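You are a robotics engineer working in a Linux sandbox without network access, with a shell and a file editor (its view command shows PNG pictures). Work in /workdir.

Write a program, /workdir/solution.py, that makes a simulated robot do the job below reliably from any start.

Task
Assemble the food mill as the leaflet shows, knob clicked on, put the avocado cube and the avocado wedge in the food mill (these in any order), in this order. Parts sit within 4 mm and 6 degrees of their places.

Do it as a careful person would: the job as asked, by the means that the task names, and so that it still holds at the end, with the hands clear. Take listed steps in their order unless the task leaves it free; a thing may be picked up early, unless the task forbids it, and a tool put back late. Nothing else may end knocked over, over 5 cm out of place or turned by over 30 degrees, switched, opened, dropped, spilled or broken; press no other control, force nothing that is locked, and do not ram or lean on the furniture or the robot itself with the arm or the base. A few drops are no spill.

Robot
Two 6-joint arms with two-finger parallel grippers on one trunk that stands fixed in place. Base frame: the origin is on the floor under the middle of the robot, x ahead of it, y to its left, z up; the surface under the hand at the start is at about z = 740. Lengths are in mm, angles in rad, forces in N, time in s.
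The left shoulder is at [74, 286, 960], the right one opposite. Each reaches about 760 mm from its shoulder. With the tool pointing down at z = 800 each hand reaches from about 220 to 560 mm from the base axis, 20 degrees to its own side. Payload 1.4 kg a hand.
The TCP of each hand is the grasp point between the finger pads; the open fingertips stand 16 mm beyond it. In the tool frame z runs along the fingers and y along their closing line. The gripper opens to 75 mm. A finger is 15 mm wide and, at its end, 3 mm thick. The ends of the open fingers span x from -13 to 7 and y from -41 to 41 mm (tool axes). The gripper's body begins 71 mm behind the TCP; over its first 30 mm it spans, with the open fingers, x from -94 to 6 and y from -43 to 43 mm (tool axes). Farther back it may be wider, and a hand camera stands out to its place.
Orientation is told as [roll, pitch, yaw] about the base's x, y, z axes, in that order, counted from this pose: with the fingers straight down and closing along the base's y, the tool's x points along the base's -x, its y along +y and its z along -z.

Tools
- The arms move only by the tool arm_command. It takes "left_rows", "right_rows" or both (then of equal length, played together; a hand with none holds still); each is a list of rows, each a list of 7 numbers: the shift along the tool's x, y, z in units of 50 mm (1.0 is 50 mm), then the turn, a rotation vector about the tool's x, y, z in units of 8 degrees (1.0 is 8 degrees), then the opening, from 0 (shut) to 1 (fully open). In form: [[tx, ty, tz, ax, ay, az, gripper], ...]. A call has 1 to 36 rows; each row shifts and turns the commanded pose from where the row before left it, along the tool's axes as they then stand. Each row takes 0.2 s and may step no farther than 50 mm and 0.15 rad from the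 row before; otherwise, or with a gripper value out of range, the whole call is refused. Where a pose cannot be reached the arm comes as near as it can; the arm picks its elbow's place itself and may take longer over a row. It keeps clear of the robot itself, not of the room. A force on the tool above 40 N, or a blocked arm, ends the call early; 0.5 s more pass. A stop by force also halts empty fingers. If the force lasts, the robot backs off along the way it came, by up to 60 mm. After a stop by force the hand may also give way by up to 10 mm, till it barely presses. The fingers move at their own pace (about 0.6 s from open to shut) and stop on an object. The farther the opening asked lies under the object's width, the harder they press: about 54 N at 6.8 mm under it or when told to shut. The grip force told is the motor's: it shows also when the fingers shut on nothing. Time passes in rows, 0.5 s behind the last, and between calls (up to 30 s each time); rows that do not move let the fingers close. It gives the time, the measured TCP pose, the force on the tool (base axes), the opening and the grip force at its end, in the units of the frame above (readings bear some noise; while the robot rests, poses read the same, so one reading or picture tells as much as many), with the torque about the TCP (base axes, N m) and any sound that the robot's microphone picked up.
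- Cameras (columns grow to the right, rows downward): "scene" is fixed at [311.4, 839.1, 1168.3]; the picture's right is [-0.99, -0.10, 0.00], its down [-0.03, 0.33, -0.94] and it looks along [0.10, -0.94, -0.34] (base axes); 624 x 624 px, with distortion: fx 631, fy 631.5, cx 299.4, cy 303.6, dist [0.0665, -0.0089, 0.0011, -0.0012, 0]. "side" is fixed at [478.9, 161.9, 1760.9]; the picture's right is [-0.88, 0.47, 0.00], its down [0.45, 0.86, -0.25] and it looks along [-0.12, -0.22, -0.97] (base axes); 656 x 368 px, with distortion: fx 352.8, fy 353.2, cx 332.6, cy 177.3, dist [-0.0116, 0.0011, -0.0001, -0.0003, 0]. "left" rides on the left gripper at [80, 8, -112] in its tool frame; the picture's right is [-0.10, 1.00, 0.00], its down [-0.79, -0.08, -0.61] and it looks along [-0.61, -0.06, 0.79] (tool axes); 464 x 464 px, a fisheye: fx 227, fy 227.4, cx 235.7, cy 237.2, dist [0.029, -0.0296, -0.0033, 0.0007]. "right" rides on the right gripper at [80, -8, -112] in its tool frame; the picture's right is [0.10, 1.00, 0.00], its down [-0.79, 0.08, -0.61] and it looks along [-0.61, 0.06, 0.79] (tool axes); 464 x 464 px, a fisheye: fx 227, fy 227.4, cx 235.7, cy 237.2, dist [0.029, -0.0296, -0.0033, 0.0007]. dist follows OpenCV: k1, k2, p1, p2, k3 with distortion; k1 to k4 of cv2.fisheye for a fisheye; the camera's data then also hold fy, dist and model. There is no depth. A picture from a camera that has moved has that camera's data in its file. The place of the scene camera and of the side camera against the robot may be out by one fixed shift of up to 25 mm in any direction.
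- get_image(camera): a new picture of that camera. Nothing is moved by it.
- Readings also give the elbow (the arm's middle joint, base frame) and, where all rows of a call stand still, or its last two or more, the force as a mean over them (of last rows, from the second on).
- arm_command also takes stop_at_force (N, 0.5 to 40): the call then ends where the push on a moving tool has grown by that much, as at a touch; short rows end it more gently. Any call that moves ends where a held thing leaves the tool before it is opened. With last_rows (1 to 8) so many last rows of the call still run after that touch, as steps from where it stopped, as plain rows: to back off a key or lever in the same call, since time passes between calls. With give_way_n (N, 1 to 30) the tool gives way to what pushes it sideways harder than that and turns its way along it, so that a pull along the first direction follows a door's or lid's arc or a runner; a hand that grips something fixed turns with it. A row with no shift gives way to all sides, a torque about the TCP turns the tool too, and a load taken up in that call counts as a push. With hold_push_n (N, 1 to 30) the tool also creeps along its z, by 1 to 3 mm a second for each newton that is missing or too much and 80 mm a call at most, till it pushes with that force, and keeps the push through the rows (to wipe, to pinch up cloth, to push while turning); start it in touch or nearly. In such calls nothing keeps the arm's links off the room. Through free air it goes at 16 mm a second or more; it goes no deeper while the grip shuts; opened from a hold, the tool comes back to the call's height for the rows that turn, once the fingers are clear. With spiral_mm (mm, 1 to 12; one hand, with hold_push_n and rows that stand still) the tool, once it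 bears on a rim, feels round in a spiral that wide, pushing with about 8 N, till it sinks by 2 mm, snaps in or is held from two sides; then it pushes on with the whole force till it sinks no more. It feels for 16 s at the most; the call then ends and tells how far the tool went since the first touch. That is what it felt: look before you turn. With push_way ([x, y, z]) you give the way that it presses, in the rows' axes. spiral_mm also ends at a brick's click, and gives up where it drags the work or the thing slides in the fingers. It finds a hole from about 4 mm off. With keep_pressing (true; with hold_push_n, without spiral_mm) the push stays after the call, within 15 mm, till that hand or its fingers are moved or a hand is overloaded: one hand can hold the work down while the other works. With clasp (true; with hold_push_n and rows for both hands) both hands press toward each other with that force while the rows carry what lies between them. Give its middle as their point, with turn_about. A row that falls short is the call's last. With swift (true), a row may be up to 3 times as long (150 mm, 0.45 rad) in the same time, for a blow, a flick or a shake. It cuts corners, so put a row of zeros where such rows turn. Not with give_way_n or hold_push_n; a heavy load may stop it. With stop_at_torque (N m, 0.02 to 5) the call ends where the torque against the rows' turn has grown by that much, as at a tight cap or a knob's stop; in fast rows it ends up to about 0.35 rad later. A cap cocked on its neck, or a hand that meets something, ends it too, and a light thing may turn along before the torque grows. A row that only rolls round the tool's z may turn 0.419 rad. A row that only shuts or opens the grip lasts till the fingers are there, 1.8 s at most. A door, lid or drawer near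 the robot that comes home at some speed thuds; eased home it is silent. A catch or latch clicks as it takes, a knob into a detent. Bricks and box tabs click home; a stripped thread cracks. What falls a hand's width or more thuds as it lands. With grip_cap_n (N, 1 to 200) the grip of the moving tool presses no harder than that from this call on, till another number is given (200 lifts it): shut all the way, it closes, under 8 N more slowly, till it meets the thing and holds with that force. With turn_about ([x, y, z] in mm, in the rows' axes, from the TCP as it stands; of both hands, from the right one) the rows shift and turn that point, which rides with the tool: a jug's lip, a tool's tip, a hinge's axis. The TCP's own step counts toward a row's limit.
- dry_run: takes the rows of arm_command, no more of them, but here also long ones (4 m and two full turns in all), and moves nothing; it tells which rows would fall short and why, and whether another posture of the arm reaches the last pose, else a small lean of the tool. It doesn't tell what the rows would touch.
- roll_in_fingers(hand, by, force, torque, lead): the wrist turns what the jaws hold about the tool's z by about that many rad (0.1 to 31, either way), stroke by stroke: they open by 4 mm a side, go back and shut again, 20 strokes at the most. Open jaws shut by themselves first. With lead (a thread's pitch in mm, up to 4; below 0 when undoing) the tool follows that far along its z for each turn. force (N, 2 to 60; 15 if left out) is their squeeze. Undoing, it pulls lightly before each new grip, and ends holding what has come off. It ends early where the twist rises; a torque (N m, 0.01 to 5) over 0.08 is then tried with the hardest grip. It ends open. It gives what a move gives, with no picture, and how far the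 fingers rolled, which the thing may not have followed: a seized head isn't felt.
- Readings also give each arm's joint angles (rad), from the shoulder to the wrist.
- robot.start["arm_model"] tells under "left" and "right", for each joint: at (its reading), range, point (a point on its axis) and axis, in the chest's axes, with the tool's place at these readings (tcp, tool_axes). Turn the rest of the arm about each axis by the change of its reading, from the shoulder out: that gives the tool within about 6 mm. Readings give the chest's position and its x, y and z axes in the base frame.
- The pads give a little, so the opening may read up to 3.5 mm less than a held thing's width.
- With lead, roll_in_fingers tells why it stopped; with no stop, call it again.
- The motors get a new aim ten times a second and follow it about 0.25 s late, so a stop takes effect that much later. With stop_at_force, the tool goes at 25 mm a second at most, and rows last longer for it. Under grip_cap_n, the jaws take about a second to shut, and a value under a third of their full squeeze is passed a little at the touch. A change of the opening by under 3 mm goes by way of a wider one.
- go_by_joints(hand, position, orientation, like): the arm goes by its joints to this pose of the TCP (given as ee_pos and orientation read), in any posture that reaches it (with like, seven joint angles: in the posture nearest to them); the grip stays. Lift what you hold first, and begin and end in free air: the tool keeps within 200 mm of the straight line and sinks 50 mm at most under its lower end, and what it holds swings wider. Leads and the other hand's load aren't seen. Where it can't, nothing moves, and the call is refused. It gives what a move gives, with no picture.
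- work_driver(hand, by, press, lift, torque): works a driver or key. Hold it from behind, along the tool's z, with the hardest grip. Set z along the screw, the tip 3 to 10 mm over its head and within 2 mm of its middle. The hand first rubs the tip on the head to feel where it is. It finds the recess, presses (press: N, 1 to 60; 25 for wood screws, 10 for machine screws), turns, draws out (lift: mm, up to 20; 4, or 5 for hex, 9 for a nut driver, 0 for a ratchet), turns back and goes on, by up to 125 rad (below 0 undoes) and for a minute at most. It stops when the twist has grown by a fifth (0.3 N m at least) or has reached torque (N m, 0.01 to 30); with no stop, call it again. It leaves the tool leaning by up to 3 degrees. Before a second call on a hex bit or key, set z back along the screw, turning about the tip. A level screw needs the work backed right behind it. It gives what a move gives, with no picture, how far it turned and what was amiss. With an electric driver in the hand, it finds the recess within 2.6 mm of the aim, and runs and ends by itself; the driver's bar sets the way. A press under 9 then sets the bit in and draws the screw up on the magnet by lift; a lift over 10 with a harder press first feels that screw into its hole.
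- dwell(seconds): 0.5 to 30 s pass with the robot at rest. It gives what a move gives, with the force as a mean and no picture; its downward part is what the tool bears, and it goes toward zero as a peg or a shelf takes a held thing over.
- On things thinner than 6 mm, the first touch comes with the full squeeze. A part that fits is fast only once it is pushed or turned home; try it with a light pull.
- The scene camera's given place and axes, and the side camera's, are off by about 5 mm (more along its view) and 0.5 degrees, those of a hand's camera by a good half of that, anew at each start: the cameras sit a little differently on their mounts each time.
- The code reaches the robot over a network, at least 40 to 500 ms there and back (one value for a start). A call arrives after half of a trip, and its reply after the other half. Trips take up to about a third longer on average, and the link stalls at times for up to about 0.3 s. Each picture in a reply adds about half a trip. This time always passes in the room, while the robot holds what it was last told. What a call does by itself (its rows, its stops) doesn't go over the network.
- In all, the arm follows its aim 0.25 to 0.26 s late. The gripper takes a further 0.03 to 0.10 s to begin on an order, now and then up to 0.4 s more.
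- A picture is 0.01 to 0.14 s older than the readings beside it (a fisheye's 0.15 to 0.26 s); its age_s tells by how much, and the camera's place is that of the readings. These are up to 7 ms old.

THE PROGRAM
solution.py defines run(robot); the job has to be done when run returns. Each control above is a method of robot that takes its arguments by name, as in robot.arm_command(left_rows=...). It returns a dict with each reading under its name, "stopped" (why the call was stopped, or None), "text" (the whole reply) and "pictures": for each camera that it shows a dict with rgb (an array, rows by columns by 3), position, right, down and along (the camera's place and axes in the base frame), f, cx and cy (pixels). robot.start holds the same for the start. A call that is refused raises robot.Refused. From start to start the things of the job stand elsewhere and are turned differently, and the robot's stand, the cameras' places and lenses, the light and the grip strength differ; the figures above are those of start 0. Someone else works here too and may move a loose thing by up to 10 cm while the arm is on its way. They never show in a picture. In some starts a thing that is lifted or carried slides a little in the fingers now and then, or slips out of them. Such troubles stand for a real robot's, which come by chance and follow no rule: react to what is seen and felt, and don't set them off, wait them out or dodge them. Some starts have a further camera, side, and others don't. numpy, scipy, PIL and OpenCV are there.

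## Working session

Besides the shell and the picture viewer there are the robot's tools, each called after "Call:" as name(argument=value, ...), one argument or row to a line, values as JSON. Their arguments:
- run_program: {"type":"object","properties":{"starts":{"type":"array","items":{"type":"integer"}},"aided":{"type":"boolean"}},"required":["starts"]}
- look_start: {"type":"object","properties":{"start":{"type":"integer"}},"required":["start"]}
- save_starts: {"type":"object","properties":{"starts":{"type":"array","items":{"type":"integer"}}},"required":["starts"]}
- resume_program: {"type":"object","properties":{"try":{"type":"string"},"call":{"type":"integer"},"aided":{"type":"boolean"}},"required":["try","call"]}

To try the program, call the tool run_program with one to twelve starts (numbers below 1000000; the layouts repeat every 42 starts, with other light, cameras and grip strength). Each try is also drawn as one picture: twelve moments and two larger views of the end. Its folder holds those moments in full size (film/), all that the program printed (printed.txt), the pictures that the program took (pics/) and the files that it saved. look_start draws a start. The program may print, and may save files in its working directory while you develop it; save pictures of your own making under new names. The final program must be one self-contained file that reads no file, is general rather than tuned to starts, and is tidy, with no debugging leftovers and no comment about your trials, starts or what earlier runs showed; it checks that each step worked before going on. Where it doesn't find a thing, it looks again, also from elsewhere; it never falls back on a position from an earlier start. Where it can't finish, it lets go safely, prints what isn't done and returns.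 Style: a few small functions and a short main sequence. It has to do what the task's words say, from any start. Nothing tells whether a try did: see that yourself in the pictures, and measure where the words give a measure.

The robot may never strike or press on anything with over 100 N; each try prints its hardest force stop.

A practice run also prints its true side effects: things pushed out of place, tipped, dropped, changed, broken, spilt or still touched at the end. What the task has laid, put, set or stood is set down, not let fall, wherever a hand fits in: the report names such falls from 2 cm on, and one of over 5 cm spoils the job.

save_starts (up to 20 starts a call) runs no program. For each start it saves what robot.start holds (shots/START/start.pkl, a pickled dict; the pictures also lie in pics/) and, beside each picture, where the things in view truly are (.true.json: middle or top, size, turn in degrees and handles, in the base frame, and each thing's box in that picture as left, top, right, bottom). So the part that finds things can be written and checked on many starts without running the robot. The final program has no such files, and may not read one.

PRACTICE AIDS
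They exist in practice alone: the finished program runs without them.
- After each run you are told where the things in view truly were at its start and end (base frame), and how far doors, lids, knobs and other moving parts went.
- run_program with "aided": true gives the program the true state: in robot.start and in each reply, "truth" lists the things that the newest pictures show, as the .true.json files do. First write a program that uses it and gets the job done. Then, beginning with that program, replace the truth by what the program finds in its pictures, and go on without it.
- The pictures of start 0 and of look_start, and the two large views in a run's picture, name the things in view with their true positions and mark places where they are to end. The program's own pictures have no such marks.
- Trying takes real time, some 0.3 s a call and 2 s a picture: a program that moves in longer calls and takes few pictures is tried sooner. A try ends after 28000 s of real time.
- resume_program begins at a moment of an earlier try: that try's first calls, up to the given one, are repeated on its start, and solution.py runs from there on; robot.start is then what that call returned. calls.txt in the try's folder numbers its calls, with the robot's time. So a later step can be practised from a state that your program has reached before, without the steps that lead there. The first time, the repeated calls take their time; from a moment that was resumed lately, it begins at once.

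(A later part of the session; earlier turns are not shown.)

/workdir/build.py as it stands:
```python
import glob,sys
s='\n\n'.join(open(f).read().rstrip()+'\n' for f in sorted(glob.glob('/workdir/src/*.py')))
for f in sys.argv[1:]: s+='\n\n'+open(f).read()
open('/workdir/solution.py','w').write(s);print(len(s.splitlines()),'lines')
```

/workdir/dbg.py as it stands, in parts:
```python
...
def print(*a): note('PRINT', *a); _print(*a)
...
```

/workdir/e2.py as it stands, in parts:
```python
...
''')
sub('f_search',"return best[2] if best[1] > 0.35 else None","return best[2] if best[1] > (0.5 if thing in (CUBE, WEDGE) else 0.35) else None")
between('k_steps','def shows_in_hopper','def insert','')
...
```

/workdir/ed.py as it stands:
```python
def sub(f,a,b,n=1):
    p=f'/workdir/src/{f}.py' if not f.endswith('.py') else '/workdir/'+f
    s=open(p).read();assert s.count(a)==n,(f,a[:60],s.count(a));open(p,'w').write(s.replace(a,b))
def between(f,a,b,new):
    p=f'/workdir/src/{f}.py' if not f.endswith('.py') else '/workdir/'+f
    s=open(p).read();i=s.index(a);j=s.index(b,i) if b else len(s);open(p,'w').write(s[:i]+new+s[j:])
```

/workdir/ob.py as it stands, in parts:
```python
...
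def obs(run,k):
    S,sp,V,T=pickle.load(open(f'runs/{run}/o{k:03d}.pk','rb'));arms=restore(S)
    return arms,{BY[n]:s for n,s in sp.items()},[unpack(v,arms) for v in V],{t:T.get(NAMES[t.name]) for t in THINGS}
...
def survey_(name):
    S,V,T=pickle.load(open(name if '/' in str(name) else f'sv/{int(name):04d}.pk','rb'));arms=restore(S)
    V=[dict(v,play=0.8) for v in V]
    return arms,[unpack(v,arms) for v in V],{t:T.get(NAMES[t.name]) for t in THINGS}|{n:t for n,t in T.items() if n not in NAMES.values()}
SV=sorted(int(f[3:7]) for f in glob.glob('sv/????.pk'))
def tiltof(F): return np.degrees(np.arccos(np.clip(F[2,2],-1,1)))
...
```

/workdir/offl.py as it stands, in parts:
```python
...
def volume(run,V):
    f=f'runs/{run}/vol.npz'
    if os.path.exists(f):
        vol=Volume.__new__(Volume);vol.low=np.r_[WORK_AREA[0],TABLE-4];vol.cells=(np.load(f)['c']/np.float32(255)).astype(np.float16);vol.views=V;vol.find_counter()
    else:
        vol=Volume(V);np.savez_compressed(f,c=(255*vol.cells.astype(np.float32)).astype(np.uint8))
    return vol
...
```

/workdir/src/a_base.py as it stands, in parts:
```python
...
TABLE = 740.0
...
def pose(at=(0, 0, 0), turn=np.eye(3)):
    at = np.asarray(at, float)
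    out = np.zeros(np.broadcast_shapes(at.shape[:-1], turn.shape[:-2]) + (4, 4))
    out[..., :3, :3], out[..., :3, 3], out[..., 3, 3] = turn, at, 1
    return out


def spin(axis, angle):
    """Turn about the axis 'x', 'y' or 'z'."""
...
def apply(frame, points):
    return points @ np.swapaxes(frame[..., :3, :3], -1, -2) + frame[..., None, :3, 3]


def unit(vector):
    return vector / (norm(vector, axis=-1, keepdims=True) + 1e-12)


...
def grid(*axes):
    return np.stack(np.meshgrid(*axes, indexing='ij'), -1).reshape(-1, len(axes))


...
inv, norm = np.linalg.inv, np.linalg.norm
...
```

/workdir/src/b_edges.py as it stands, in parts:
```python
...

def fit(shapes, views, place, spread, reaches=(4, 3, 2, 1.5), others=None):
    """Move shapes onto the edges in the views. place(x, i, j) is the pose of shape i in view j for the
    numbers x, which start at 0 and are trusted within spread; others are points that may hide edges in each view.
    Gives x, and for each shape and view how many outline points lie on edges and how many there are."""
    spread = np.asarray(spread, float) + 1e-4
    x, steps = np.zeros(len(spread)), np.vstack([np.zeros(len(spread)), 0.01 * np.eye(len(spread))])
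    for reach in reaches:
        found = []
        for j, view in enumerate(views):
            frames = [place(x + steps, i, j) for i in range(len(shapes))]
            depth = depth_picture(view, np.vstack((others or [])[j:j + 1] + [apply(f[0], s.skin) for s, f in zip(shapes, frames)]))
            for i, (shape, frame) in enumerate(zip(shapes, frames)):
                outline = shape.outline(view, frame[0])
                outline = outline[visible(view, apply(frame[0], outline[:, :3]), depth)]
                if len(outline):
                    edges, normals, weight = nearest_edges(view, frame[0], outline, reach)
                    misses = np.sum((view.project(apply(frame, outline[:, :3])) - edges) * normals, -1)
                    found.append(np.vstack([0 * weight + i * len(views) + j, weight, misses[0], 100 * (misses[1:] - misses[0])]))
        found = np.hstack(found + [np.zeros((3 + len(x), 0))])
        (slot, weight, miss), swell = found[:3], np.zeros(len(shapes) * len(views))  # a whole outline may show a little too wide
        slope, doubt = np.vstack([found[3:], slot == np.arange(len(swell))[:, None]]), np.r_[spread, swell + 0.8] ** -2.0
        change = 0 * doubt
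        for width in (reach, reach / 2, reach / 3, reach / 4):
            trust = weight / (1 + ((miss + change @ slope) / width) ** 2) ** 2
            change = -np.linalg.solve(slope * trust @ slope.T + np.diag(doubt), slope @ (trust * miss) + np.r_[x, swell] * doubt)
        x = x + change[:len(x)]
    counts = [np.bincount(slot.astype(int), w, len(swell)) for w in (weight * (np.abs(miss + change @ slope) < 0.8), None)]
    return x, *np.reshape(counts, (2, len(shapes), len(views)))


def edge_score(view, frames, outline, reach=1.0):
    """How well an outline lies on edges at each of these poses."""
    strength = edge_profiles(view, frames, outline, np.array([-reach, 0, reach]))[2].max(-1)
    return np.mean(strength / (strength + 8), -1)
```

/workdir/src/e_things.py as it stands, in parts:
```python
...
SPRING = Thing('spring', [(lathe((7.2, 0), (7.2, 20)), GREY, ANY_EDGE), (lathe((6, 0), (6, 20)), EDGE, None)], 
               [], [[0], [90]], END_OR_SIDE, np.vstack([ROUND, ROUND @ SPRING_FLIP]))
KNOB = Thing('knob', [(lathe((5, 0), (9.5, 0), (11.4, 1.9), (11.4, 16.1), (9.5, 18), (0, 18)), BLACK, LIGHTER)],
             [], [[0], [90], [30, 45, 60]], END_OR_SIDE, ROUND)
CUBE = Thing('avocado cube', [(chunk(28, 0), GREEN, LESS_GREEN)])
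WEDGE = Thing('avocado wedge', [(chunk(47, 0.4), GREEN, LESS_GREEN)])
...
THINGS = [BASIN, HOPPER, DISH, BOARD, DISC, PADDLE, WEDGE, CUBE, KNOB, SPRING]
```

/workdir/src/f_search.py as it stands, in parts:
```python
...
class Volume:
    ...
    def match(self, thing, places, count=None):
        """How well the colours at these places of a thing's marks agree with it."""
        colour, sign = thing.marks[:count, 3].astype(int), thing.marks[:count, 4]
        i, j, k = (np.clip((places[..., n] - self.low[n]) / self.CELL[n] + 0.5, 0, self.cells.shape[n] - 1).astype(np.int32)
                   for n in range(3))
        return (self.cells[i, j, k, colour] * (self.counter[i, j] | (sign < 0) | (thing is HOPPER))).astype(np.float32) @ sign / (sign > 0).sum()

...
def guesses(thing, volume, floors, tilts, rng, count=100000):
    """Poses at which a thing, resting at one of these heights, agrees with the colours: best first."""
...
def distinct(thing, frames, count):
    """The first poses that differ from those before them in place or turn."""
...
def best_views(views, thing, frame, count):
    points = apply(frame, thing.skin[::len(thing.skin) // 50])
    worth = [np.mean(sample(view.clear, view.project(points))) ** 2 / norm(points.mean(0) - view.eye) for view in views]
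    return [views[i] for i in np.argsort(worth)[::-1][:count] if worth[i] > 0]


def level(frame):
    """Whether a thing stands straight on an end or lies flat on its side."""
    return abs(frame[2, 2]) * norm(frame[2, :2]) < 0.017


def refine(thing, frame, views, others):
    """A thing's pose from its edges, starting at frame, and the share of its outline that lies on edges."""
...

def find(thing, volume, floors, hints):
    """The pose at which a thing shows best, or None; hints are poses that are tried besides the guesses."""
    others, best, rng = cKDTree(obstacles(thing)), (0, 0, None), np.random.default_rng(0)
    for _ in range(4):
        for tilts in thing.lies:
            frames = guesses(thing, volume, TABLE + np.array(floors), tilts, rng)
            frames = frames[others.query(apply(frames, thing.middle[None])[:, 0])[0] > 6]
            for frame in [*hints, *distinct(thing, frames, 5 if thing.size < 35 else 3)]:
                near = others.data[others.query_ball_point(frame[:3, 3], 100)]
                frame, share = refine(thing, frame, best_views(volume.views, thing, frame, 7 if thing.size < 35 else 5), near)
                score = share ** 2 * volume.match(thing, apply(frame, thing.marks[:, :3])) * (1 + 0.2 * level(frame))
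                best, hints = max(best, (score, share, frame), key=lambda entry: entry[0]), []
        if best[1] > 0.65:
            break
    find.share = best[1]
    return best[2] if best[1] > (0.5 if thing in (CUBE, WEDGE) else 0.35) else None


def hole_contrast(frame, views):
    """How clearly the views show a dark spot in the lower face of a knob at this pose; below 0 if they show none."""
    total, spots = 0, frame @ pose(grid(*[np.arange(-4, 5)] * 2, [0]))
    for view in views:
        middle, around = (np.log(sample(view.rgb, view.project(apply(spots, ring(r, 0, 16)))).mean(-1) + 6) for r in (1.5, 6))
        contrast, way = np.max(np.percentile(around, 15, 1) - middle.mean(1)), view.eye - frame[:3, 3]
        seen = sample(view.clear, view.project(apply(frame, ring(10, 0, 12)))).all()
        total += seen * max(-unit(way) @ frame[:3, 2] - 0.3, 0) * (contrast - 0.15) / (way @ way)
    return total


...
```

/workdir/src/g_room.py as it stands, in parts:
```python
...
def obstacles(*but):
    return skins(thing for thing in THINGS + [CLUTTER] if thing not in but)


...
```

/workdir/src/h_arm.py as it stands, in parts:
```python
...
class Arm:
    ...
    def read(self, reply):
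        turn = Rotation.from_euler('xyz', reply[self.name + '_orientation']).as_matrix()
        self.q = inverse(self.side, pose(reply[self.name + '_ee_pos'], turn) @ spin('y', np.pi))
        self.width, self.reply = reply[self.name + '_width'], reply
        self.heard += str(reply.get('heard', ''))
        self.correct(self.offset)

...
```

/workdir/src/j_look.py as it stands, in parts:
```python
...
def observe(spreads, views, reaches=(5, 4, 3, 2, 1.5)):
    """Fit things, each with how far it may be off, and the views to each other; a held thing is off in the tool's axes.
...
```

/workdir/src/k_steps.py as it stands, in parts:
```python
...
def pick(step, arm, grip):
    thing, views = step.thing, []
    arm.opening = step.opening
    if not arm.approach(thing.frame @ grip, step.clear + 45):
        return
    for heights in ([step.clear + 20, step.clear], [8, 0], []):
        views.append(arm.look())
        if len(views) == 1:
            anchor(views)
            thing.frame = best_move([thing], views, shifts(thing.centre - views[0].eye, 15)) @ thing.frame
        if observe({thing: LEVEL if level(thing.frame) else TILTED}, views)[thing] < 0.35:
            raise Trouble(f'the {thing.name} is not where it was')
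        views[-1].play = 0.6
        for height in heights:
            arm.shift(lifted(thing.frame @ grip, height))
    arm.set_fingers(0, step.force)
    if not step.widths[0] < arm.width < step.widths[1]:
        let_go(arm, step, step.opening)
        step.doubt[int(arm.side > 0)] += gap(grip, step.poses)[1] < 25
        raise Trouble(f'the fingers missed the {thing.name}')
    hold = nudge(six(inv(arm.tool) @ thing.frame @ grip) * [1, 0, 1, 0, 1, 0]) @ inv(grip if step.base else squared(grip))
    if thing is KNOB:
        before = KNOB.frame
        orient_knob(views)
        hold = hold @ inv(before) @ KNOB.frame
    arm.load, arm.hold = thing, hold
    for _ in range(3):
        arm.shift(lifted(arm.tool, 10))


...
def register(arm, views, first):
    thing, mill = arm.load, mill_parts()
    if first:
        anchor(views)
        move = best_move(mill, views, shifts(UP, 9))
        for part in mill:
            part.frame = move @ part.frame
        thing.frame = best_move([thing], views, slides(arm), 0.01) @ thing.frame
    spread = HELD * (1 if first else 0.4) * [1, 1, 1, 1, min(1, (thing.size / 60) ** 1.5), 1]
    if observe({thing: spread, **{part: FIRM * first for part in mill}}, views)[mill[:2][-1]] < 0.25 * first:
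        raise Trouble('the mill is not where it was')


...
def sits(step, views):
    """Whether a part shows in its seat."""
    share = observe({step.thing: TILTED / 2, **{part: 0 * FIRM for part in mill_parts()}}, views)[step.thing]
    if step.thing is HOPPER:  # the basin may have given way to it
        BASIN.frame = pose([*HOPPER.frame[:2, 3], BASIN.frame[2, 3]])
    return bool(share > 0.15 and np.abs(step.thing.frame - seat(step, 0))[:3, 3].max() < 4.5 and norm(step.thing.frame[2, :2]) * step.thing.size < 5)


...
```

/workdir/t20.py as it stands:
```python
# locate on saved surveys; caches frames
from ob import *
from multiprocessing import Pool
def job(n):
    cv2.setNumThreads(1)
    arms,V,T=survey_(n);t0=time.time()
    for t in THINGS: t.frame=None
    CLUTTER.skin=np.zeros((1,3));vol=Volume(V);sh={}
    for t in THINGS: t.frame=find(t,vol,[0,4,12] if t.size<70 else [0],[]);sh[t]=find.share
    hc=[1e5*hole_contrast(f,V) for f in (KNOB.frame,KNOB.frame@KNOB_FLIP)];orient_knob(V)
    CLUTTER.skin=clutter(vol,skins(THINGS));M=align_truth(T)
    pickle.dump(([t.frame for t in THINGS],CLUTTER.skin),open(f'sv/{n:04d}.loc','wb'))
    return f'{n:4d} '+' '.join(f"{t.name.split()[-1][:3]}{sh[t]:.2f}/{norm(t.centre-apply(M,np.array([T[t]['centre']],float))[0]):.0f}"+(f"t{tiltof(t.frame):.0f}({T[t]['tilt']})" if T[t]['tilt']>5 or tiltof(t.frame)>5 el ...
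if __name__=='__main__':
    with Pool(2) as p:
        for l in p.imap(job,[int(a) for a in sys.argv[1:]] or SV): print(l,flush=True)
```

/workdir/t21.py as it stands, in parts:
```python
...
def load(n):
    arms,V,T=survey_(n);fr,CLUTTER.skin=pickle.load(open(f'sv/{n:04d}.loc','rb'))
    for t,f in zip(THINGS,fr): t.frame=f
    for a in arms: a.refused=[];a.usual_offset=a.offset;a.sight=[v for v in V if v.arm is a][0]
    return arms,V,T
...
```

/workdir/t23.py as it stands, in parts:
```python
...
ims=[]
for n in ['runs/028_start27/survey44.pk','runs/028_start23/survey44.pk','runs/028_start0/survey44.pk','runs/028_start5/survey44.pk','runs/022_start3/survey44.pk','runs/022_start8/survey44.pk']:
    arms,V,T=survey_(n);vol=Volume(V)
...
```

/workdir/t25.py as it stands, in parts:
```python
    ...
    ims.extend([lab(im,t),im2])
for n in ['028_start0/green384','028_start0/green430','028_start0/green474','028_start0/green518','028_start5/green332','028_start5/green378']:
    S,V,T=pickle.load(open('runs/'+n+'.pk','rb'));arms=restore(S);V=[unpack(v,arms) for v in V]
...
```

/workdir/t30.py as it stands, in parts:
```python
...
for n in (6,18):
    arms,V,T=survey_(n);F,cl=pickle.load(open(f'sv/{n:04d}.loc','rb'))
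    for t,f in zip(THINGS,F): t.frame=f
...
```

View /workdir/v/a.png

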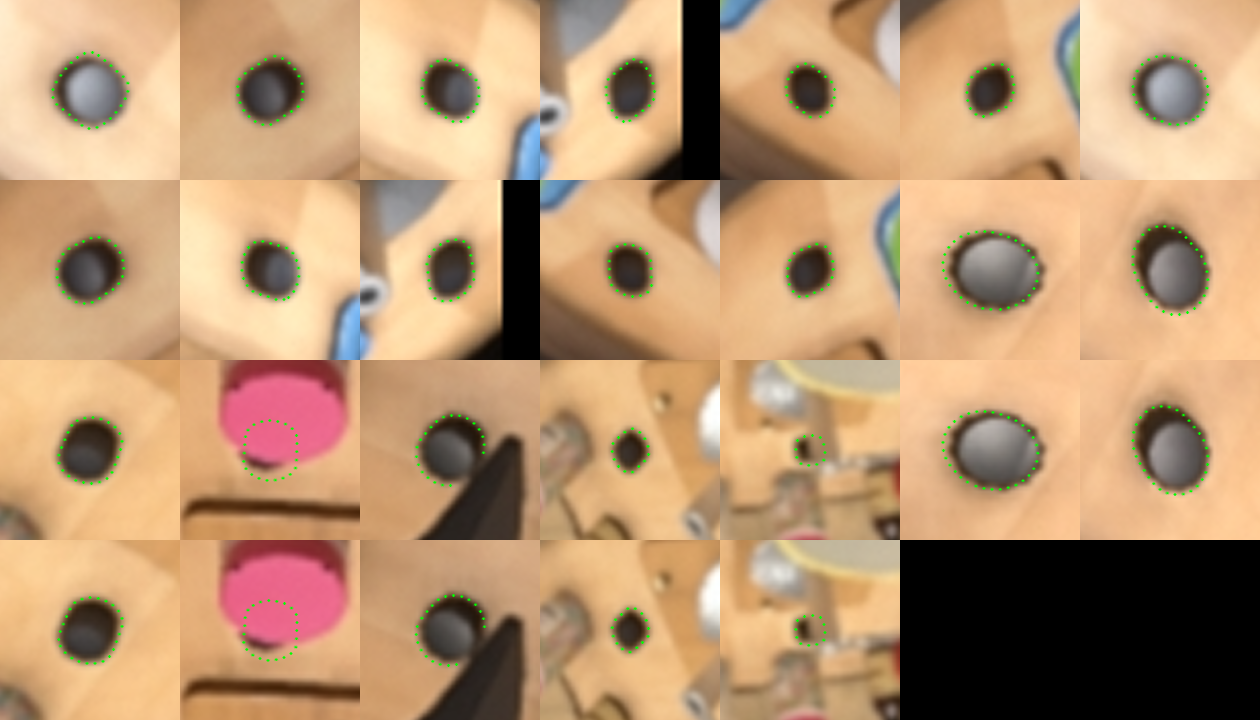

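```bash
cd /workdir && export OMP_NUM_THREADS=1 OPENBLAS_NUM_THREADS=1 && cat > t31.py <<'E'
import ob,dev
from ob import *
import inspect
src=open('src/b_edges.py').read();src=src[src.index('def fit('):src.index('def edge_score')]
src=src.replace("(np.abs(miss + change @ slope) < 0.8)","np.exp(-((miss + change @ slope) / 0.6) ** 2)")
if sys.argv[1]=='soft': exec(src,dev.__dict__)
def lies(th,c,W):
    out={}
    for tilt,yaws in ((0,[0]),(90,range(0,180,30)),(45,range(0,360,90))):
        fs=[refine(th,pose(c)@spin('z',np.radians(a))@spin('y',np.radians(tilt))@pose(-th.middle),W,oth) for a in yaws]
        f,s=max(fs,key=lambda e:e[1]);out[tilt]=f'{s:.2f}'+(f'({min(tiltof(f),180-tiltof(f)):.0f})' if tilt==45 else '')
    return ' '.join(out.values())
for n in SV:
    arms,V,T=survey_(n);F,cl=pickle.load(open(f'sv/{n:04d}.loc','rb'))
    for t,f in zip(THINGS,F): t.frame=f
    o=[]
    for th in (KNOB,SPRING):
        oth=obstacles(th);oth=oth[norm(oth-th.centre,axis=1)<100]
        o.append(f'T{T[th]["tilt"]:3d} '+lies(th,th.centre,best_views(V,th,th.frame,7)))
    print(f'{n:4d}',' | '.join(o),flush=True)
for run in ['028_start0','028_start23','028_start5','022_start8','022_start3']:
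    for k in range(1,70):
        try: arms,sp,V,T=obs(run,k)
        except FileNotFoundError: break
        th=list(sp)[0]
        if len(sp)>1 or len(V)!=2 or th not in (KNOB,SPRING): continue
        observe(sp,V);oth=obstacles(th);oth=oth[norm(oth-th.centre,axis=1)<100]
        print(run,k,th.name,f'T{T[th]["tilt"]}',lies(th,th.centre,V),f'elev {np.degrees(np.arcsin(unit(V[1].eye-th.centre)[2])):.0f}',flush=True)
E
(python3 t31.py hard > a.out & python3 t31.py soft > b.out; wait); paste a.out b.out
```

```text
   3 T  0 0.94 0.89 0.88(32) | T  0 0.73 0.54 0.72(9)	   3 T  0 0.85 0.70 0.75(32) | T  0 0.58 0.44 0.57(9)
   6 T  0 0.94 0.91 0.90(30) | T  0 0.62 0.53 0.54(25)	   6 T  0 0.84 0.72 0.77(30) | T  0 0.49 0.40 0.42(25)
  18 T  0 0.79 0.68 0.69(50) | T  0 0.74 0.56 0.66(12)	  18 T  0 0.67 0.50 0.55(50) | T  0 0.61 0.49 0.51(44)
  47 T 85 0.77 0.86 0.81(65) | T  0 0.76 0.44 0.53(35)	  47 T 85 0.62 0.71 0.66(65) | T  0 0.61 0.35 0.42(35)
  50 T143 0.74 0.80 0.92(41) | T  0 0.72 0.42 0.51(41)	  50 T143 0.56 0.59 0.79(41) | T  0 0.60 0.34 0.42(41)
  51 T  0 0.95 0.90 0.95(20) | T  0 0.81 0.51 0.56(18)	  51 T  0 0.87 0.72 0.76(20) | T  0 0.59 0.39 0.44(17)
  58 T  0 0.95 0.83 0.87(28) | T  0 0.67 0.55 0.62(40)	  58 T  0 0.85 0.62 0.72(28) | T  0 0.60 0.44 0.47(27)
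  59 T  0 0.94 0.90 0.93(23) | T  0 0.71 0.55 0.62(9)	  59 T  0 0.84 0.70 0.76(23) | T  0 0.63 0.44 0.49(9)
  65 T  0 0.94 0.92 0.93(20) | T 90 0.40 0.80 0.63(43)	  65 T  0 0.85 0.72 0.78(20) | T 90 0.31 0.72 0.52(43)
  67 T  0 0.94 0.85 0.87(35) | T  0 0.71 0.49 0.63(17)	  67 T  0 0.85 0.67 0.72(35) | T  0 0.60 0.36 0.48(17)
  69 T180 0.87 0.82 0.83(39) | T  0 0.66 0.45 0.66(12)	  69 T180 0.74 0.61 0.64(39) | T  0 0.56 0.35 0.51(12)
  73 T  0 0.95 0.83 0.86(34) | T  0 0.70 0.45 0.61(25)	  73 T  0 0.85 0.63 0.65(30) | T  0 0.60 0.37 0.47(25)
  77 T  0 0.95 0.91 0.95(18) | T  0 0.79 0.55 0.54(27)	  77 T  0 0.88 0.73 0.81(18) | T  0 0.64 0.41 0.44(27)
  86 T  0 0.95 0.85 0.90(30) | T  0 0.65 0.52 0.56(47)	  86 T  0 0.86 0.70 0.74(30) | T  0 0.52 0.38 0.43(47)
 126 T  0 0.92 0.85 0.87(32) | T  0 0.75 0.52 0.72(8)	 126 T  0 0.79 0.62 0.69(32) | T  0 0.63 0.40 0.57(8)
028_start0 29 spring T0 0.71 0.45 0.57(46) elev 83	028_start0 29 spring T0 0.59 0.33 0.43(46) elev 83
028_start0 49 knob T0 0.85 0.67 0.60(39) elev 29	028_start0 49 knob T0 0.68 0.53 0.48(39) elev 29
028_start23 33 spring T90 0.28 0.59 0.33(53) elev 19	028_start23 33 spring T90 0.22 0.49 0.26(53) elev 19
028_start23 36 spring T90 0.42 0.58 0.54(48) elev 72	028_start23 36 spring T90 0.32 0.47 0.44(51) elev 72
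028_start23 44 knob T0 0.80 0.62 0.61(46) elev 24	028_start23 44 knob T0 0.69 0.48 0.45(46) elev 24
028_start5 26 spring T0 0.70 0.64 0.57(44) elev 44	028_start5 26 spring T0 0.59 0.51 0.46(44) elev 44
028_start5 34 knob T85 0.66 0.75 0.68(70) elev 35	028_start5 34 knob T85 0.51 0.61 0.52(33) elev 35
028_start5 37 knob T85 0.38 0.62 0.57(45) elev 84	028_start5 37 knob T85 0.29 0.50 0.43(45) elev 84
022_start8 28 spring T0 0.57 0.58 0.58(48) elev 20	022_start8 28 spring T0 0.49 0.45 0.47(48) elev 20
022_start8 38 knob T143 0.46 0.47 0.68(46) elev 49	022_start8 38 knob T143 0.35 0.39 0.55(46) elev 49
022_start8 41 knob T90 0.47 0.62 0.63(54) elev 73	022_start8 41 knob T90 0.34 0.47 0.51(54) elev 73
022_start3 31 spring T0 0.65 0.62 0.54(46) elev 45	022_start3 31 spring T0 0.53 0.45 0.44(46) elev 45
022_start3 39 knob T0 0.81 0.77 0.71(19) elev 44	022_start3 39 knob T0 0.69 0.64 0.61(50) elev 44
```

```bash
cd /workdir && export OMP_NUM_THREADS=1 OPENBLAS_NUM_THREADS=1 && cat > e5.py <<'E'
from ed import *
between('b_edges',"    counts = [","\n\ndef edge_score",'''    hits = weight * np.exp(-((miss + change @ slope) / 0.6) ** 2)
    return x, *(np.bincount(slot.astype(int), each, len(swell)).reshape(len(shapes), -1) for each in (hits, None))
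''')
between('f_search',"def find(","def hole_contrast",'''def best_lie(thing, frame, views, others):
    """A small round thing's pose, tried anew by its edges alone for each way in which it may lie."""
    tilt, yaw = np.radians([(0, 0), *grid([45], range(0, 360, 90)), *grid([90], range(0, 180, 30))]).T
    frames = pose(apply(frame, thing.middle[None])) @ spin('z', yaw) @ spin('y', tilt) @ pose(-thing.middle)
    return max((refine(thing, frame, views, others) for frame in frames), key=lambda fitted: fitted[1] + 0.04 * level(fitted[0]))[0]


def find(thing, volume, floors, hints):
    """The pose at which a thing shows best, or None; hints are poses that are tried besides the guesses."""
    others, best, rng = cKDTree(obstacles(thing)), (0, 0, None), np.random.default_rng(0)

    def setting(frame):
        return best_views(volume.views, thing, frame, 7 if thing.size < 35 else 5), others.data[others.query_ball_point(frame[:3, 3], 100)]

    for _ in range(4):
        for tilts in thing.lies:
            frames = guesses(thing, volume, TABLE + np.array(floors), tilts, rng)
            frames = frames[others.query(apply(frames, thing.middle[None])[:, 0])[0] > 6]
            for frame in [*hints, *distinct(thing, frames, 5 if thing.size < 35 else 3)]:
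                frame, share = refine(thing, frame, *setting(frame))
                score = share ** 2 * volume.match(thing, apply(frame, thing.marks[:, :3])) * (1 + 0.2 * level(frame))
                best, hints = max(best, (score, share, frame), key=lambda entry: entry[0]), []
        if best[1] > 0.55:
            break
    _, share, frame = best
    find.share = share
    if share < (0.42 if thing in (CUBE, WEDGE) else 0.32):
        return None
    return best_lie(thing, frame, *setting(frame)) if thing in (KNOB, SPRING) else frame


''')
sub('k_steps',"views)[thing] < 0.35:","views)[thing] < 0.3:")
sub('k_steps',"< 0.25 * first:","< 0.22 * first:")
sub('k_steps',"share > 0.15 and","share > 0.12 and")
E
python3 e5.py; timeout 280 python3 t20.py 6 18 47 50 65 69| cut -c1-200; python3 build.py dbg.py
```

```text
   6 bas0.68/2 hop0.55/1 dis0.78/1 boa0.53/4 dis0.77/1 pad0.65/1 wed0.77/2 cub0.72/1 kno0.83/2 spr0.49/4 hole 0.0 -0.1 80s
  18 bas0.64/2 hop0.66/2 dis0.82/0 boa0.55/5 dis0.71/2 pad0.69/2 wed0.80/2 cub0.77/1 kno0.67/3 spr0.61/1 hole 0.0 -0.3 72s
  47 bas0.79/1 hop0.68/1 dis0.72/2 boa0.57/3 dis0.78/2 pad0.70/1 wed0.82/2 cub0.81/2 kno0.71/1t90(85) spr0.62/1 hole -0.0 0.2 66s
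  50 bas0.71/2 hop0.73/1 dis0.73/1 boa0.68/5 dis0.80/2 pad0.62/1t55(57) wed0.82/2 cub0.77/2 kno0.78/1t139(143) spr0.59/2 hole 0.0 1.0 67s
  65 bas0.71/2 hop0.70/3 dis0.80/1 boa0.59/4 dis0.72/2 pad0.50/1t55(57) wed0.82/3 cub0.76/2 kno0.86/2 spr0.72/2t90(90) hole 0.0 -0.2 81s
  69 bas0.68/2 hop0.62/1 dis0.78/1 boa0.49/3 dis0.71/1 pad0.56/1t57(57) wed0.80/2 cub0.78/1 kno0.74/1t180(180) spr0.58/1 hole 0.0 2.4 88s
1721 lines
```

Call:
run_program(
  starts=[27,23,6,11,25,29],
  aided=true,
)

```text
start 27: the program ran to its end; ended at 770 s after 340 calls; force stops 0; side effects: none; picture: runs/029_start27/film.png
truly, at the start (base frame, mm): yellow pudding basin middle [544.0, -27.0, 776.0], turned -81.0 degrees; mill hopper middle [391.0, 190.0, 774.0], turned 95.0 degrees; sieve disc middle [634.0, -220.0, 793.0], turned -87.0 degrees; crank paddle middle [316.0, -230.0, 767.0], turned 132.0 degrees; coil spring middle [403.0, -18.0, 750.0], turned 60.0 degrees; lock knob middle [396.0, -279.0, 749.0], turned -27.0 degrees; avocado cube middle [340.0, -146.0, 756.0], turned 54.0 degrees; food mill top [395.0, 153.0, 765.0], turned 5.0 degrees; avocado wedge middle [368.0, -96.0, 756.0], turned 66.0 degrees; blue tasting dish middle [354.0, -121.0, 744.0], turned 60.0 degrees; oak peg board middle [487.0, -235.0, 757.0], turned -94.0 degrees; condensed milk tin middle [397.0, -425.0, 773.0], turned -90.0 degrees; sprinkles jar middle [482.0, -425.0, 777.0], turned -90.0 degrees; chocolate tub middle [607.0, -347.0, 767.0], turned -90.0 degrees; vanilla bottle middle [560.0, -433.0, 781.0], turned -90.0 degrees
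truly, at the end (base frame, mm): yellow pudding basin middle [544.0, -27.0, 776.0], turned -81.0 degrees; mill hopper middle [526.0, 5.0, 810.0], turned 119.0 degrees; sieve disc middle [545.0, -28.0, 833.0], turned -64.0 degrees; crank paddle middle [550.0, -21.0, 834.0], turned 56.0 degrees; coil spring middle [546.0, -28.0, 865.0], turned 51.0 degrees; lock knob middle [545.0, -28.0, 885.0], turned -50.0 degrees; avocado cube middle [340.0, -146.0, 756.0], turned 54.0 degrees; food mill top [544.0, -28.0, 802.0], turned 29.0 degrees; avocado wedge middle [528.0, -10.0, 799.0], turned 120.0 degrees; blue tasting dish middle [354.0, -121.0, 744.0], turned 60.0 degrees; oak peg board middle [487.0, -235.0, 757.0], turned -94.0 degrees; food mill leaflet middle [806.0, 23.0, 873.0], turned -87.0 degrees; chocolate tub middle [607.0, -347.0, 767.0], turned -90.0 degrees; can lid middle [530.0, 570.0, 752.0], turned -90.0 degrees; churn bridge middle [605.0, 483.0, 759.0], turned 0.0 degrees; bridge rest middle [605.0, 483.0, 747.0], turned 0.0 degrees
truly, parts that move: brown carton left bottom flap turns from 90 (shut) to 0 (open) degrees: 0 at the start, 0 to 0 on the way, 0 at the end; brown carton front bottom flap turns from 90 (shut) to 0 (open) degrees: 0 at the start, 0 to 0 on the way, 0 at the end; brown carton left wall turns from 90 (shut) to 0 (open) degrees: 2 at the start, 2 to 2 on the way, 2 at the end
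solution.py:822: RuntimeWarning: invalid value encountered in cast
  i, j = (np.clip((points[..., n] - self.low[n]) / self.CELL, 0, self.layers.shape[n] - 1).astype(np.int32) for n in (0, 1))
)) & (trunk_gap(tools) > 15)
            ~~~~~~~~~~~~~~~~^^^^^^^^^^^^^
  File "solution.py", line 823, in headroom
    out.append((points[..., 2:] - self.layers[i, j]).min(1))
                                  ~~~~~~~~~~~^^^^^^
IndexError: index -2147483648 is out of bounds for axis 0 with size 446

start 23: the program ran to its end; ended at 795 s after 414 calls; force stops 0; side effects: none; picture: runs/029_start23/film.png
truly, at the start (base frame, mm): yellow pudding basin middle [393.0, -75.0, 776.0], turned -174.0 degrees; mill hopper middle [454.0, 169.0, 774.0], turned 112.0 degrees; sieve disc middle [636.0, -215.0, 793.0], turned -104.0 degrees; crank paddle middle [588.0, -50.0, 767.0], turned 30.0 degrees; coil spring middle [684.0, -78.0, 747.0], turned 47.0 degrees; lock knob middle [656.0, -124.0, 749.0], turned -93.0 degrees; avocado cube middle [381.0, -263.0, 756.0], turned -86.0 degrees; food mill top [468.0, 134.0, 765.0], turned 22.0 degrees; avocado wedge middle [391.0, -320.0, 756.0], turned -74.0 degrees; blue tasting dish middle [386.0, -291.0, 744.0], turned -80.0 degrees; condensed milk tin middle [397.0, -475.0, 773.0], turned -90.0 degrees; can lid middle [530.0, 520.0, 752.0], turned -90.0 degrees; oak peg board middle [500.0, -272.0, 757.0], turned -90.0 degrees; sprinkles jar middle [482.0, -475.0, 777.0], turned -90.0 degrees; churn bridge middle [605.0, 433.0, 759.0], turned 0.0 degrees; bridge rest middle [605.0, 433.0, 747.0], turned 0.0 degrees
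truly, at the end (base frame, mm): yellow pudding basin middle [393.0, -75.0, 776.0], turned -174.0 degrees; mill hopper middle [372.0, -43.0, 810.0], turned 123.0 degrees; sieve disc middle [392.0, -75.0, 833.0], turned -33.0 degrees; crank paddle middle [400.0, -76.0, 834.0], turned -7.0 degrees; coil spring middle [392.0, -74.0, 865.0], turned -99.0 degrees; lock knob middle [392.0, -75.0, 885.0], turned -40.0 degrees; avocado cube middle [367.0, -84.0, 810.0], turned -61.0 degrees; food mill top [392.0, -75.0, 802.0], turned 33.0 degrees; avocado wedge middle [368.0, -56.0, 803.0], turned -57.0 degrees; condensed milk tin middle [397.0, -475.0, 773.0], turned -90.0 degrees; blue tasting dish middle [386.0, -289.0, 744.0], turned -80.0 degrees; sprinkles jar middle [482.0, -475.0, 777.0], turned -90.0 degrees; oak peg board middle [500.0, -272.0, 757.0], turned -90.0 degrees; vanilla bottle middle [560.0, -483.0, 781.0], turned -90.0 degrees; brown carton left bottom flap middle [410.0, -615.0, 748.0], turned to 0.0 degrees (shut 90.0, open 0.0); brown carton front bottom flap middle [406.0, -640.0, 742.0], turned to 0.0 degrees (shut 90.0, open 0.0)
truly, parts that move: brown carton left bottom flap turns from 90 (shut) to 0 (open) degrees: 0 at the start, 0 to 0 on the way, 0 at the end; brown carton front bottom flap turns from 90 (shut) to 0 (open) degrees: 0 at the start, 0 to 0 on the way, 0 at the end
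The mill is assembled and both pieces of avocado are in it.

start 6: the program ran to its end; ended at 980 s after 414 calls; force stops 0; side effects: none; picture: runs/029_start6/film.png
truly, at the start (base frame, mm): yellow pudding basin middle [370.0, 111.0, 776.0], turned -96.0 degrees; mill hopper middle [413.0, 355.0, 774.0], turned 86.0 degrees; sieve disc middle [469.0, -81.0, 793.0], turned -95.0 degrees; crank paddle middle [310.0, -68.0, 800.0], turned -1.0 degrees; coil spring middle [370.0, -207.0, 750.0], turned 0.0 degrees; lock knob middle [207.0, -53.0, 749.0], turned 156.0 degrees; avocado cube middle [213.0, 95.0, 756.0], turned -84.0 degrees; food mill top [411.0, 317.0, 765.0], turned -4.0 degrees; avocado wedge middle [226.0, 38.0, 756.0], turned -72.0 degrees; oak peg board middle [299.0, -96.0, 757.0], turned -91.0 degrees; blue tasting dish middle [219.0, 66.0, 744.0], turned -78.0 degrees; condensed milk tin middle [247.0, -275.0, 773.0], turned -90.0 degrees; sprinkles jar middle [332.0, -275.0, 777.0], turned -90.0 degrees; chocolate tub middle [457.0, -197.0, 767.0], turned -90.0 degrees; vanilla bottle middle [410.0, -283.0, 781.0], turned -90.0 degrees; wafer box middle [490.0, -283.0, 780.0], turned -90.0 degrees
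truly, at the end (base frame, mm): yellow pudding basin middle [370.0, 111.0, 776.0], turned -96.0 degrees; mill hopper middle [398.0, 135.0, 810.0], turned 41.0 degrees; sieve disc middle [369.0, 111.0, 833.0], turned -131.0 degrees; crank paddle middle [376.0, 108.0, 834.0], turned -14.0 degrees; coil spring middle [367.0, 110.0, 865.0], turned 83.0 degrees; lock knob middle [369.0, 111.0, 885.0], turned -134.0 degrees; avocado cube middle [380.0, 131.0, 798.0], turned -98.0 degrees; food mill top [369.0, 110.0, 802.0], turned -49.0 degrees; avocado wedge middle [338.0, 115.0, 807.0], turned 0.0 degrees; brown carton left bottom flap middle [260.0, -415.0, 748.0], turned to 0.0 degrees (shut 90.0, open 0.0); sprinkles jar middle [332.0, -275.0, 777.0], turned -90.0 degrees; brown carton left wall middle [350.0, -415.0, 748.0], turned to 2.0 degrees (shut 90.0, open 0.0); condensed milk tin middle [247.0, -275.0, 773.0], turned -90.0 degrees; brown carton front bottom flap middle [256.0, -440.0, 742.0], turned to 0.0 degrees (shut 90.0, open 0.0); brown carton middle [350.0, -440.0, 742.0], turned -90.0 degrees; vanilla bottle middle [410.0, -283.0, 781.0], turned -90.0 degrees
truly, parts that move: brown carton left bottom flap turns from 90 (shut) to 0 (open) degrees: 0 at the start, 0 to 0 on the way, 0 at the end; brown carton left wall turns from 90 (shut) to 0 (open) degrees: 2 at the start, 2 to 2 on the way, 2 at the end; brown carton front bottom flap turns from 90 (shut) to 0 (open) degrees: 0 at the start, 0 to 0 on the way, 0 at the end; brown carton left top flap turns from 90 (shut) to 0 (open) degrees: 0 at the start, 0 to 0 on the way, 0 at the end; brown carton front top flap turns from 90 (shut) to 0 (open) degrees: 0 at the start, 0 to 0 on the way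, 0 at the end
Trouble: the right arm stopped: stopped in row 12 (right hand): the held thing left the tool; the commanded pose is now the measured one.
The mill is assembled and both pieces of avocado are in it.

start 11: the program ran to its end; ended at 708 s after 355 calls; force stops 0; side effects: avocado wedge was let fall 3 cm into its place; picture: runs/029_start11/film.png
truly, at the start (base frame, mm): yellow pudding basin middle [428.0, -62.0, 776.0], turned -51.0 degrees; mill hopper middle [446.0, 188.0, 774.0], turned 101.0 degrees; sieve disc middle [535.0, -244.0, 793.0], turned -85.0 degrees; crank paddle middle [412.0, -234.0, 800.0], turned -5.0 degrees; coil spring middle [193.0, -208.0, 750.0], turned 39.0 degrees; lock knob middle [433.0, -394.0, 749.0], turned -149.0 degrees; avocado cube middle [281.0, -216.0, 756.0], turned -98.0 degrees; food mill top [454.0, 151.0, 765.0], turned 11.0 degrees; avocado wedge middle [278.0, -274.0, 756.0], turned -86.0 degrees; blue tasting dish middle [279.0, -245.0, 744.0], turned -92.0 degrees; oak peg board middle [400.0, -260.0, 757.0], turned -95.0 degrees; condensed milk tin middle [297.0, -475.0, 773.0], turned -90.0 degrees; sprinkles jar middle [382.0, -475.0, 777.0], turned -90.0 degrees; chocolate tub middle [507.0, -397.0, 767.0], turned -90.0 degrees; vanilla bottle middle [460.0, -483.0, 781.0], turned -90.0 degrees; wafer box middle [540.0, -483.0, 780.0], turned -90.0 degrees
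truly, at the end (base frame, mm): yellow pudding basin middle [428.0, -63.0, 776.0], turned -50.0 degrees; mill hopper middle [404.0, -35.0, 810.0], turned 130.0 degrees; sieve disc middle [430.0, -63.0, 833.0], turned -51.0 degrees; crank paddle middle [438.0, -61.0, 834.0], turned 14.0 degrees; coil spring middle [431.0, -62.0, 865.0], turned -43.0 degrees; lock knob middle [430.0, -63.0, 885.0], turned -141.0 degrees; avocado cube middle [404.0, -61.0, 805.0], turned -90.0 degrees; food mill top [429.0, -64.0, 802.0], turned 40.0 degrees; avocado wedge middle [426.0, -31.0, 799.0], turned -83.0 degrees; condensed milk tin middle [297.0, -475.0, 773.0], turned -90.0 degrees; sprinkles jar middle [382.0, -475.0, 777.0], turned -90.0 degrees; vanilla bottle middle [460.0, -483.0, 781.0], turned -90.0 degrees; blue tasting dish middle [279.0, -245.0, 744.0], turned -92.0 degrees; can lid middle [430.0, 520.0, 752.0], turned -90.0 degrees; oak peg board middle [397.0, -261.0, 757.0], turned -94.0 degrees; churn bridge middle [505.0, 433.0, 759.0], turned 0.0 degrees
truly, parts that move: brown carton left bottom flap turns from 90 (shut) to 0 (open) degrees: 0 at the start, 0 to 0 on the way, 0 at the end
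The mill is assembled and both pieces of avocado are in it.

start 25: the program ran to its end; ended at 999 s after 491 calls; force stops 0; side effects: none; picture: runs/029_start25/film.png
truly, at the start (base frame, mm): yellow pudding basin middle [435.0, 90.0, 776.0], turned 26.0 degrees; mill hopper middle [438.0, 328.0, 774.0], turned 91.0 degrees; sieve disc middle [215.0, 57.0, 793.0], turned 71.0 degrees; crank paddle middle [317.0, -185.0, 773.0], turned 119.0 degrees; coil spring middle [296.0, 81.0, 750.0], turned 118.0 degrees; lock knob middle [391.0, -239.0, 749.0], turned -43.0 degrees; avocado cube middle [186.0, -122.0, 756.0], turned 22.0 degrees; food mill top [439.0, 290.0, 765.0], turned 1.0 degrees; avocado wedge middle [238.0, -95.0, 756.0], turned 34.0 degrees; blue tasting dish middle [212.0, -109.0, 744.0], turned 28.0 degrees; oak peg board middle [350.0, -122.0, 757.0], turned -90.0 degrees; condensed milk tin middle [247.0, -325.0, 773.0], turned -90.0 degrees; sprinkles jar middle [332.0, -325.0, 777.0], turned -90.0 degrees; chocolate tub middle [457.0, -247.0, 767.0], turned -90.0 degrees; vanilla bottle middle [410.0, -333.0, 781.0], turned -90.0 degrees; wafer box middle [490.0, -333.0, 780.0], turned -90.0 degrees
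truly, at the end (base frame, mm): yellow pudding basin middle [435.0, 90.0, 776.0], turned 25.0 degrees; mill hopper middle [471.0, 103.0, 810.0], turned 21.0 degrees; sieve disc middle [437.0, 90.0, 833.0], turned 52.0 degrees; crank paddle middle [440.0, 98.0, 834.0], turned 66.0 degrees; coil spring middle [438.0, 91.0, 865.0], turned -178.0 degrees; lock knob middle [437.0, 90.0, 885.0], turned 29.0 degrees; avocado cube middle [408.0, 110.0, 798.0], turned 55.0 degrees; food mill top [435.0, 90.0, 802.0], turned -69.0 degrees; avocado wedge middle [415.0, 63.0, 805.0], turned 57.0 degrees; sprinkles jar middle [332.0, -325.0, 777.0], turned -90.0 degrees; condensed milk tin middle [247.0, -325.0, 773.0], turned -90.0 degrees; brown carton left bottom flap middle [260.0, -465.0, 748.0], turned to 0.0 degrees (shut 90.0, open 0.0); vanilla bottle middle [410.0, -333.0, 781.0], turned -90.0 degrees; brown carton left wall middle [350.0, -465.0, 748.0], turned to 2.0 degrees (shut 90.0, open 0.0); brown carton front bottom flap middle [256.0, -490.0, 742.0], turned to 0.0 degrees (shut 90.0, open 0.0); brown carton middle [350.0, -490.0, 742.0], turned -90.0 degrees
truly, parts that move: brown carton left bottom flap turns from 90 (shut) to 0 (open) degrees: 0 at the start, 0 to 0 on the way, 0 at the end; brown carton left wall turns from 90 (shut) to 0 (open) degrees: 2 at the start, 2 to 2 on the way, 2 at the end; brown carton front bottom flap turns from 90 (shut) to 0 (open) degrees: 0 at the start, 0 to 0 on the way, 0 at the end; brown carton left top flap turns from 90 (shut) to 0 (open) degrees: 0 at the start, 0 to 0 on the way, 0 at the end; brown carton front top flap turns from 90 (shut) to 0 (open) degrees: 0 at the start, 0 to 0 on the way, 0 at the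 end
Trouble: the hopper is not in its place.
Trouble: the avocado cube is not where it was.
The mill is assembled and both pieces of avocado are in it.

start 29: the program ran to its end; ended at 736 s after 364 calls; force stops 0; side effects: none; picture: runs/029_start29/film.png
truly, at the start (base frame, mm): yellow pudding basin middle [359.0, 77.0, 776.0], turned -104.0 degrees; mill hopper middle [380.0, 332.0, 774.0], turned -119.0 degrees; sieve disc middle [497.0, -116.0, 793.0], turned -75.0 degrees; crank paddle middle [363.0, -104.0, 800.0], turned 5.0 degrees; coil spring middle [228.0, -221.0, 750.0], turned -160.0 degrees; lock knob middle [237.0, -15.0, 749.0], turned -16.0 degrees; avocado cube middle [217.0, -94.0, 756.0], turned -97.0 degrees; food mill top [398.0, 365.0, 765.0], turned 151.0 degrees; avocado wedge middle [216.0, -152.0, 756.0], turned -85.0 degrees; oak peg board middle [355.0, -133.0, 757.0], turned -85.0 degrees; blue tasting dish middle [217.0, -123.0, 744.0], turned -91.0 degrees; sprinkles jar middle [332.0, -325.0, 777.0], turned -90.0 degrees; chocolate tub middle [457.0, -247.0, 767.0], turned -90.0 degrees; condensed milk tin middle [247.0, -325.0, 773.0], turned -90.0 degrees; vanilla bottle middle [410.0, -333.0, 781.0], turned -90.0 degrees; wafer box middle [490.0, -333.0, 780.0], turned -90.0 degrees
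truly, at the end (base frame, mm): yellow pudding basin middle [359.0, 77.0, 776.0], turned -104.0 degrees; mill hopper middle [350.0, 113.0, 810.0], turned 103.0 degrees; sieve disc middle [358.0, 77.0, 833.0], turned -44.0 degrees; crank paddle middle [361.0, 85.0, 834.0], turned 66.0 degrees; coil spring middle [358.0, 78.0, 865.0], turned -57.0 degrees; lock knob middle [358.0, 77.0, 885.0], turned 63.0 degrees; avocado cube middle [332.0, 78.0, 801.0], turned -44.0 degrees; food mill top [359.0, 76.0, 802.0], turned 13.0 degrees; avocado wedge middle [365.0, 50.0, 812.0], turned -45.0 degrees; sprinkles jar middle [332.0, -325.0, 777.0], turned -90.0 degrees; condensed milk tin middle [247.0, -325.0, 773.0], turned -90.0 degrees; vanilla bottle middle [410.0, -333.0, 781.0], turned -90.0 degrees; brown carton left bottom flap middle [260.0, -465.0, 748.0], turned to 0.0 degrees (shut 90.0, open 0.0); brown carton left wall middle [350.0, -465.0, 748.0], turned to 2.0 degrees (shut 90.0, open 0.0); brown carton middle [350.0, -490.0, 742.0], turned -90.0 degrees; brown carton front bottom flap middle [256.0, -490.0, 742.0], turned to 0.0 degrees (shut 90.0, open 0.0)
truly, parts that move: brown carton left bottom flap turns from 90 (shut) to 0 (open) degrees: 0 at the start, 0 to 0 on the way, 0 at the end; brown carton left wall turns from 90 (shut) to 0 (open) degrees: 2 at the start, 2 to 2 on the way, 2 at the end; brown carton front bottom flap turns from 90 (shut) to 0 (open) degrees: 0 at the start, 0 to 0 on the way, 0 at the end; brown carton left top flap turns from 90 (shut) to 0 (open) degrees: 0 at the start, 0 to 0 on the way, 0 at the end; brown carton front top flap turns from 90 (shut) to 0 (open) degrees: 0 at the start, 0 to 0 on the way, 0 at the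 end
The mill is assembled and both pieces of avocado are in it.
```

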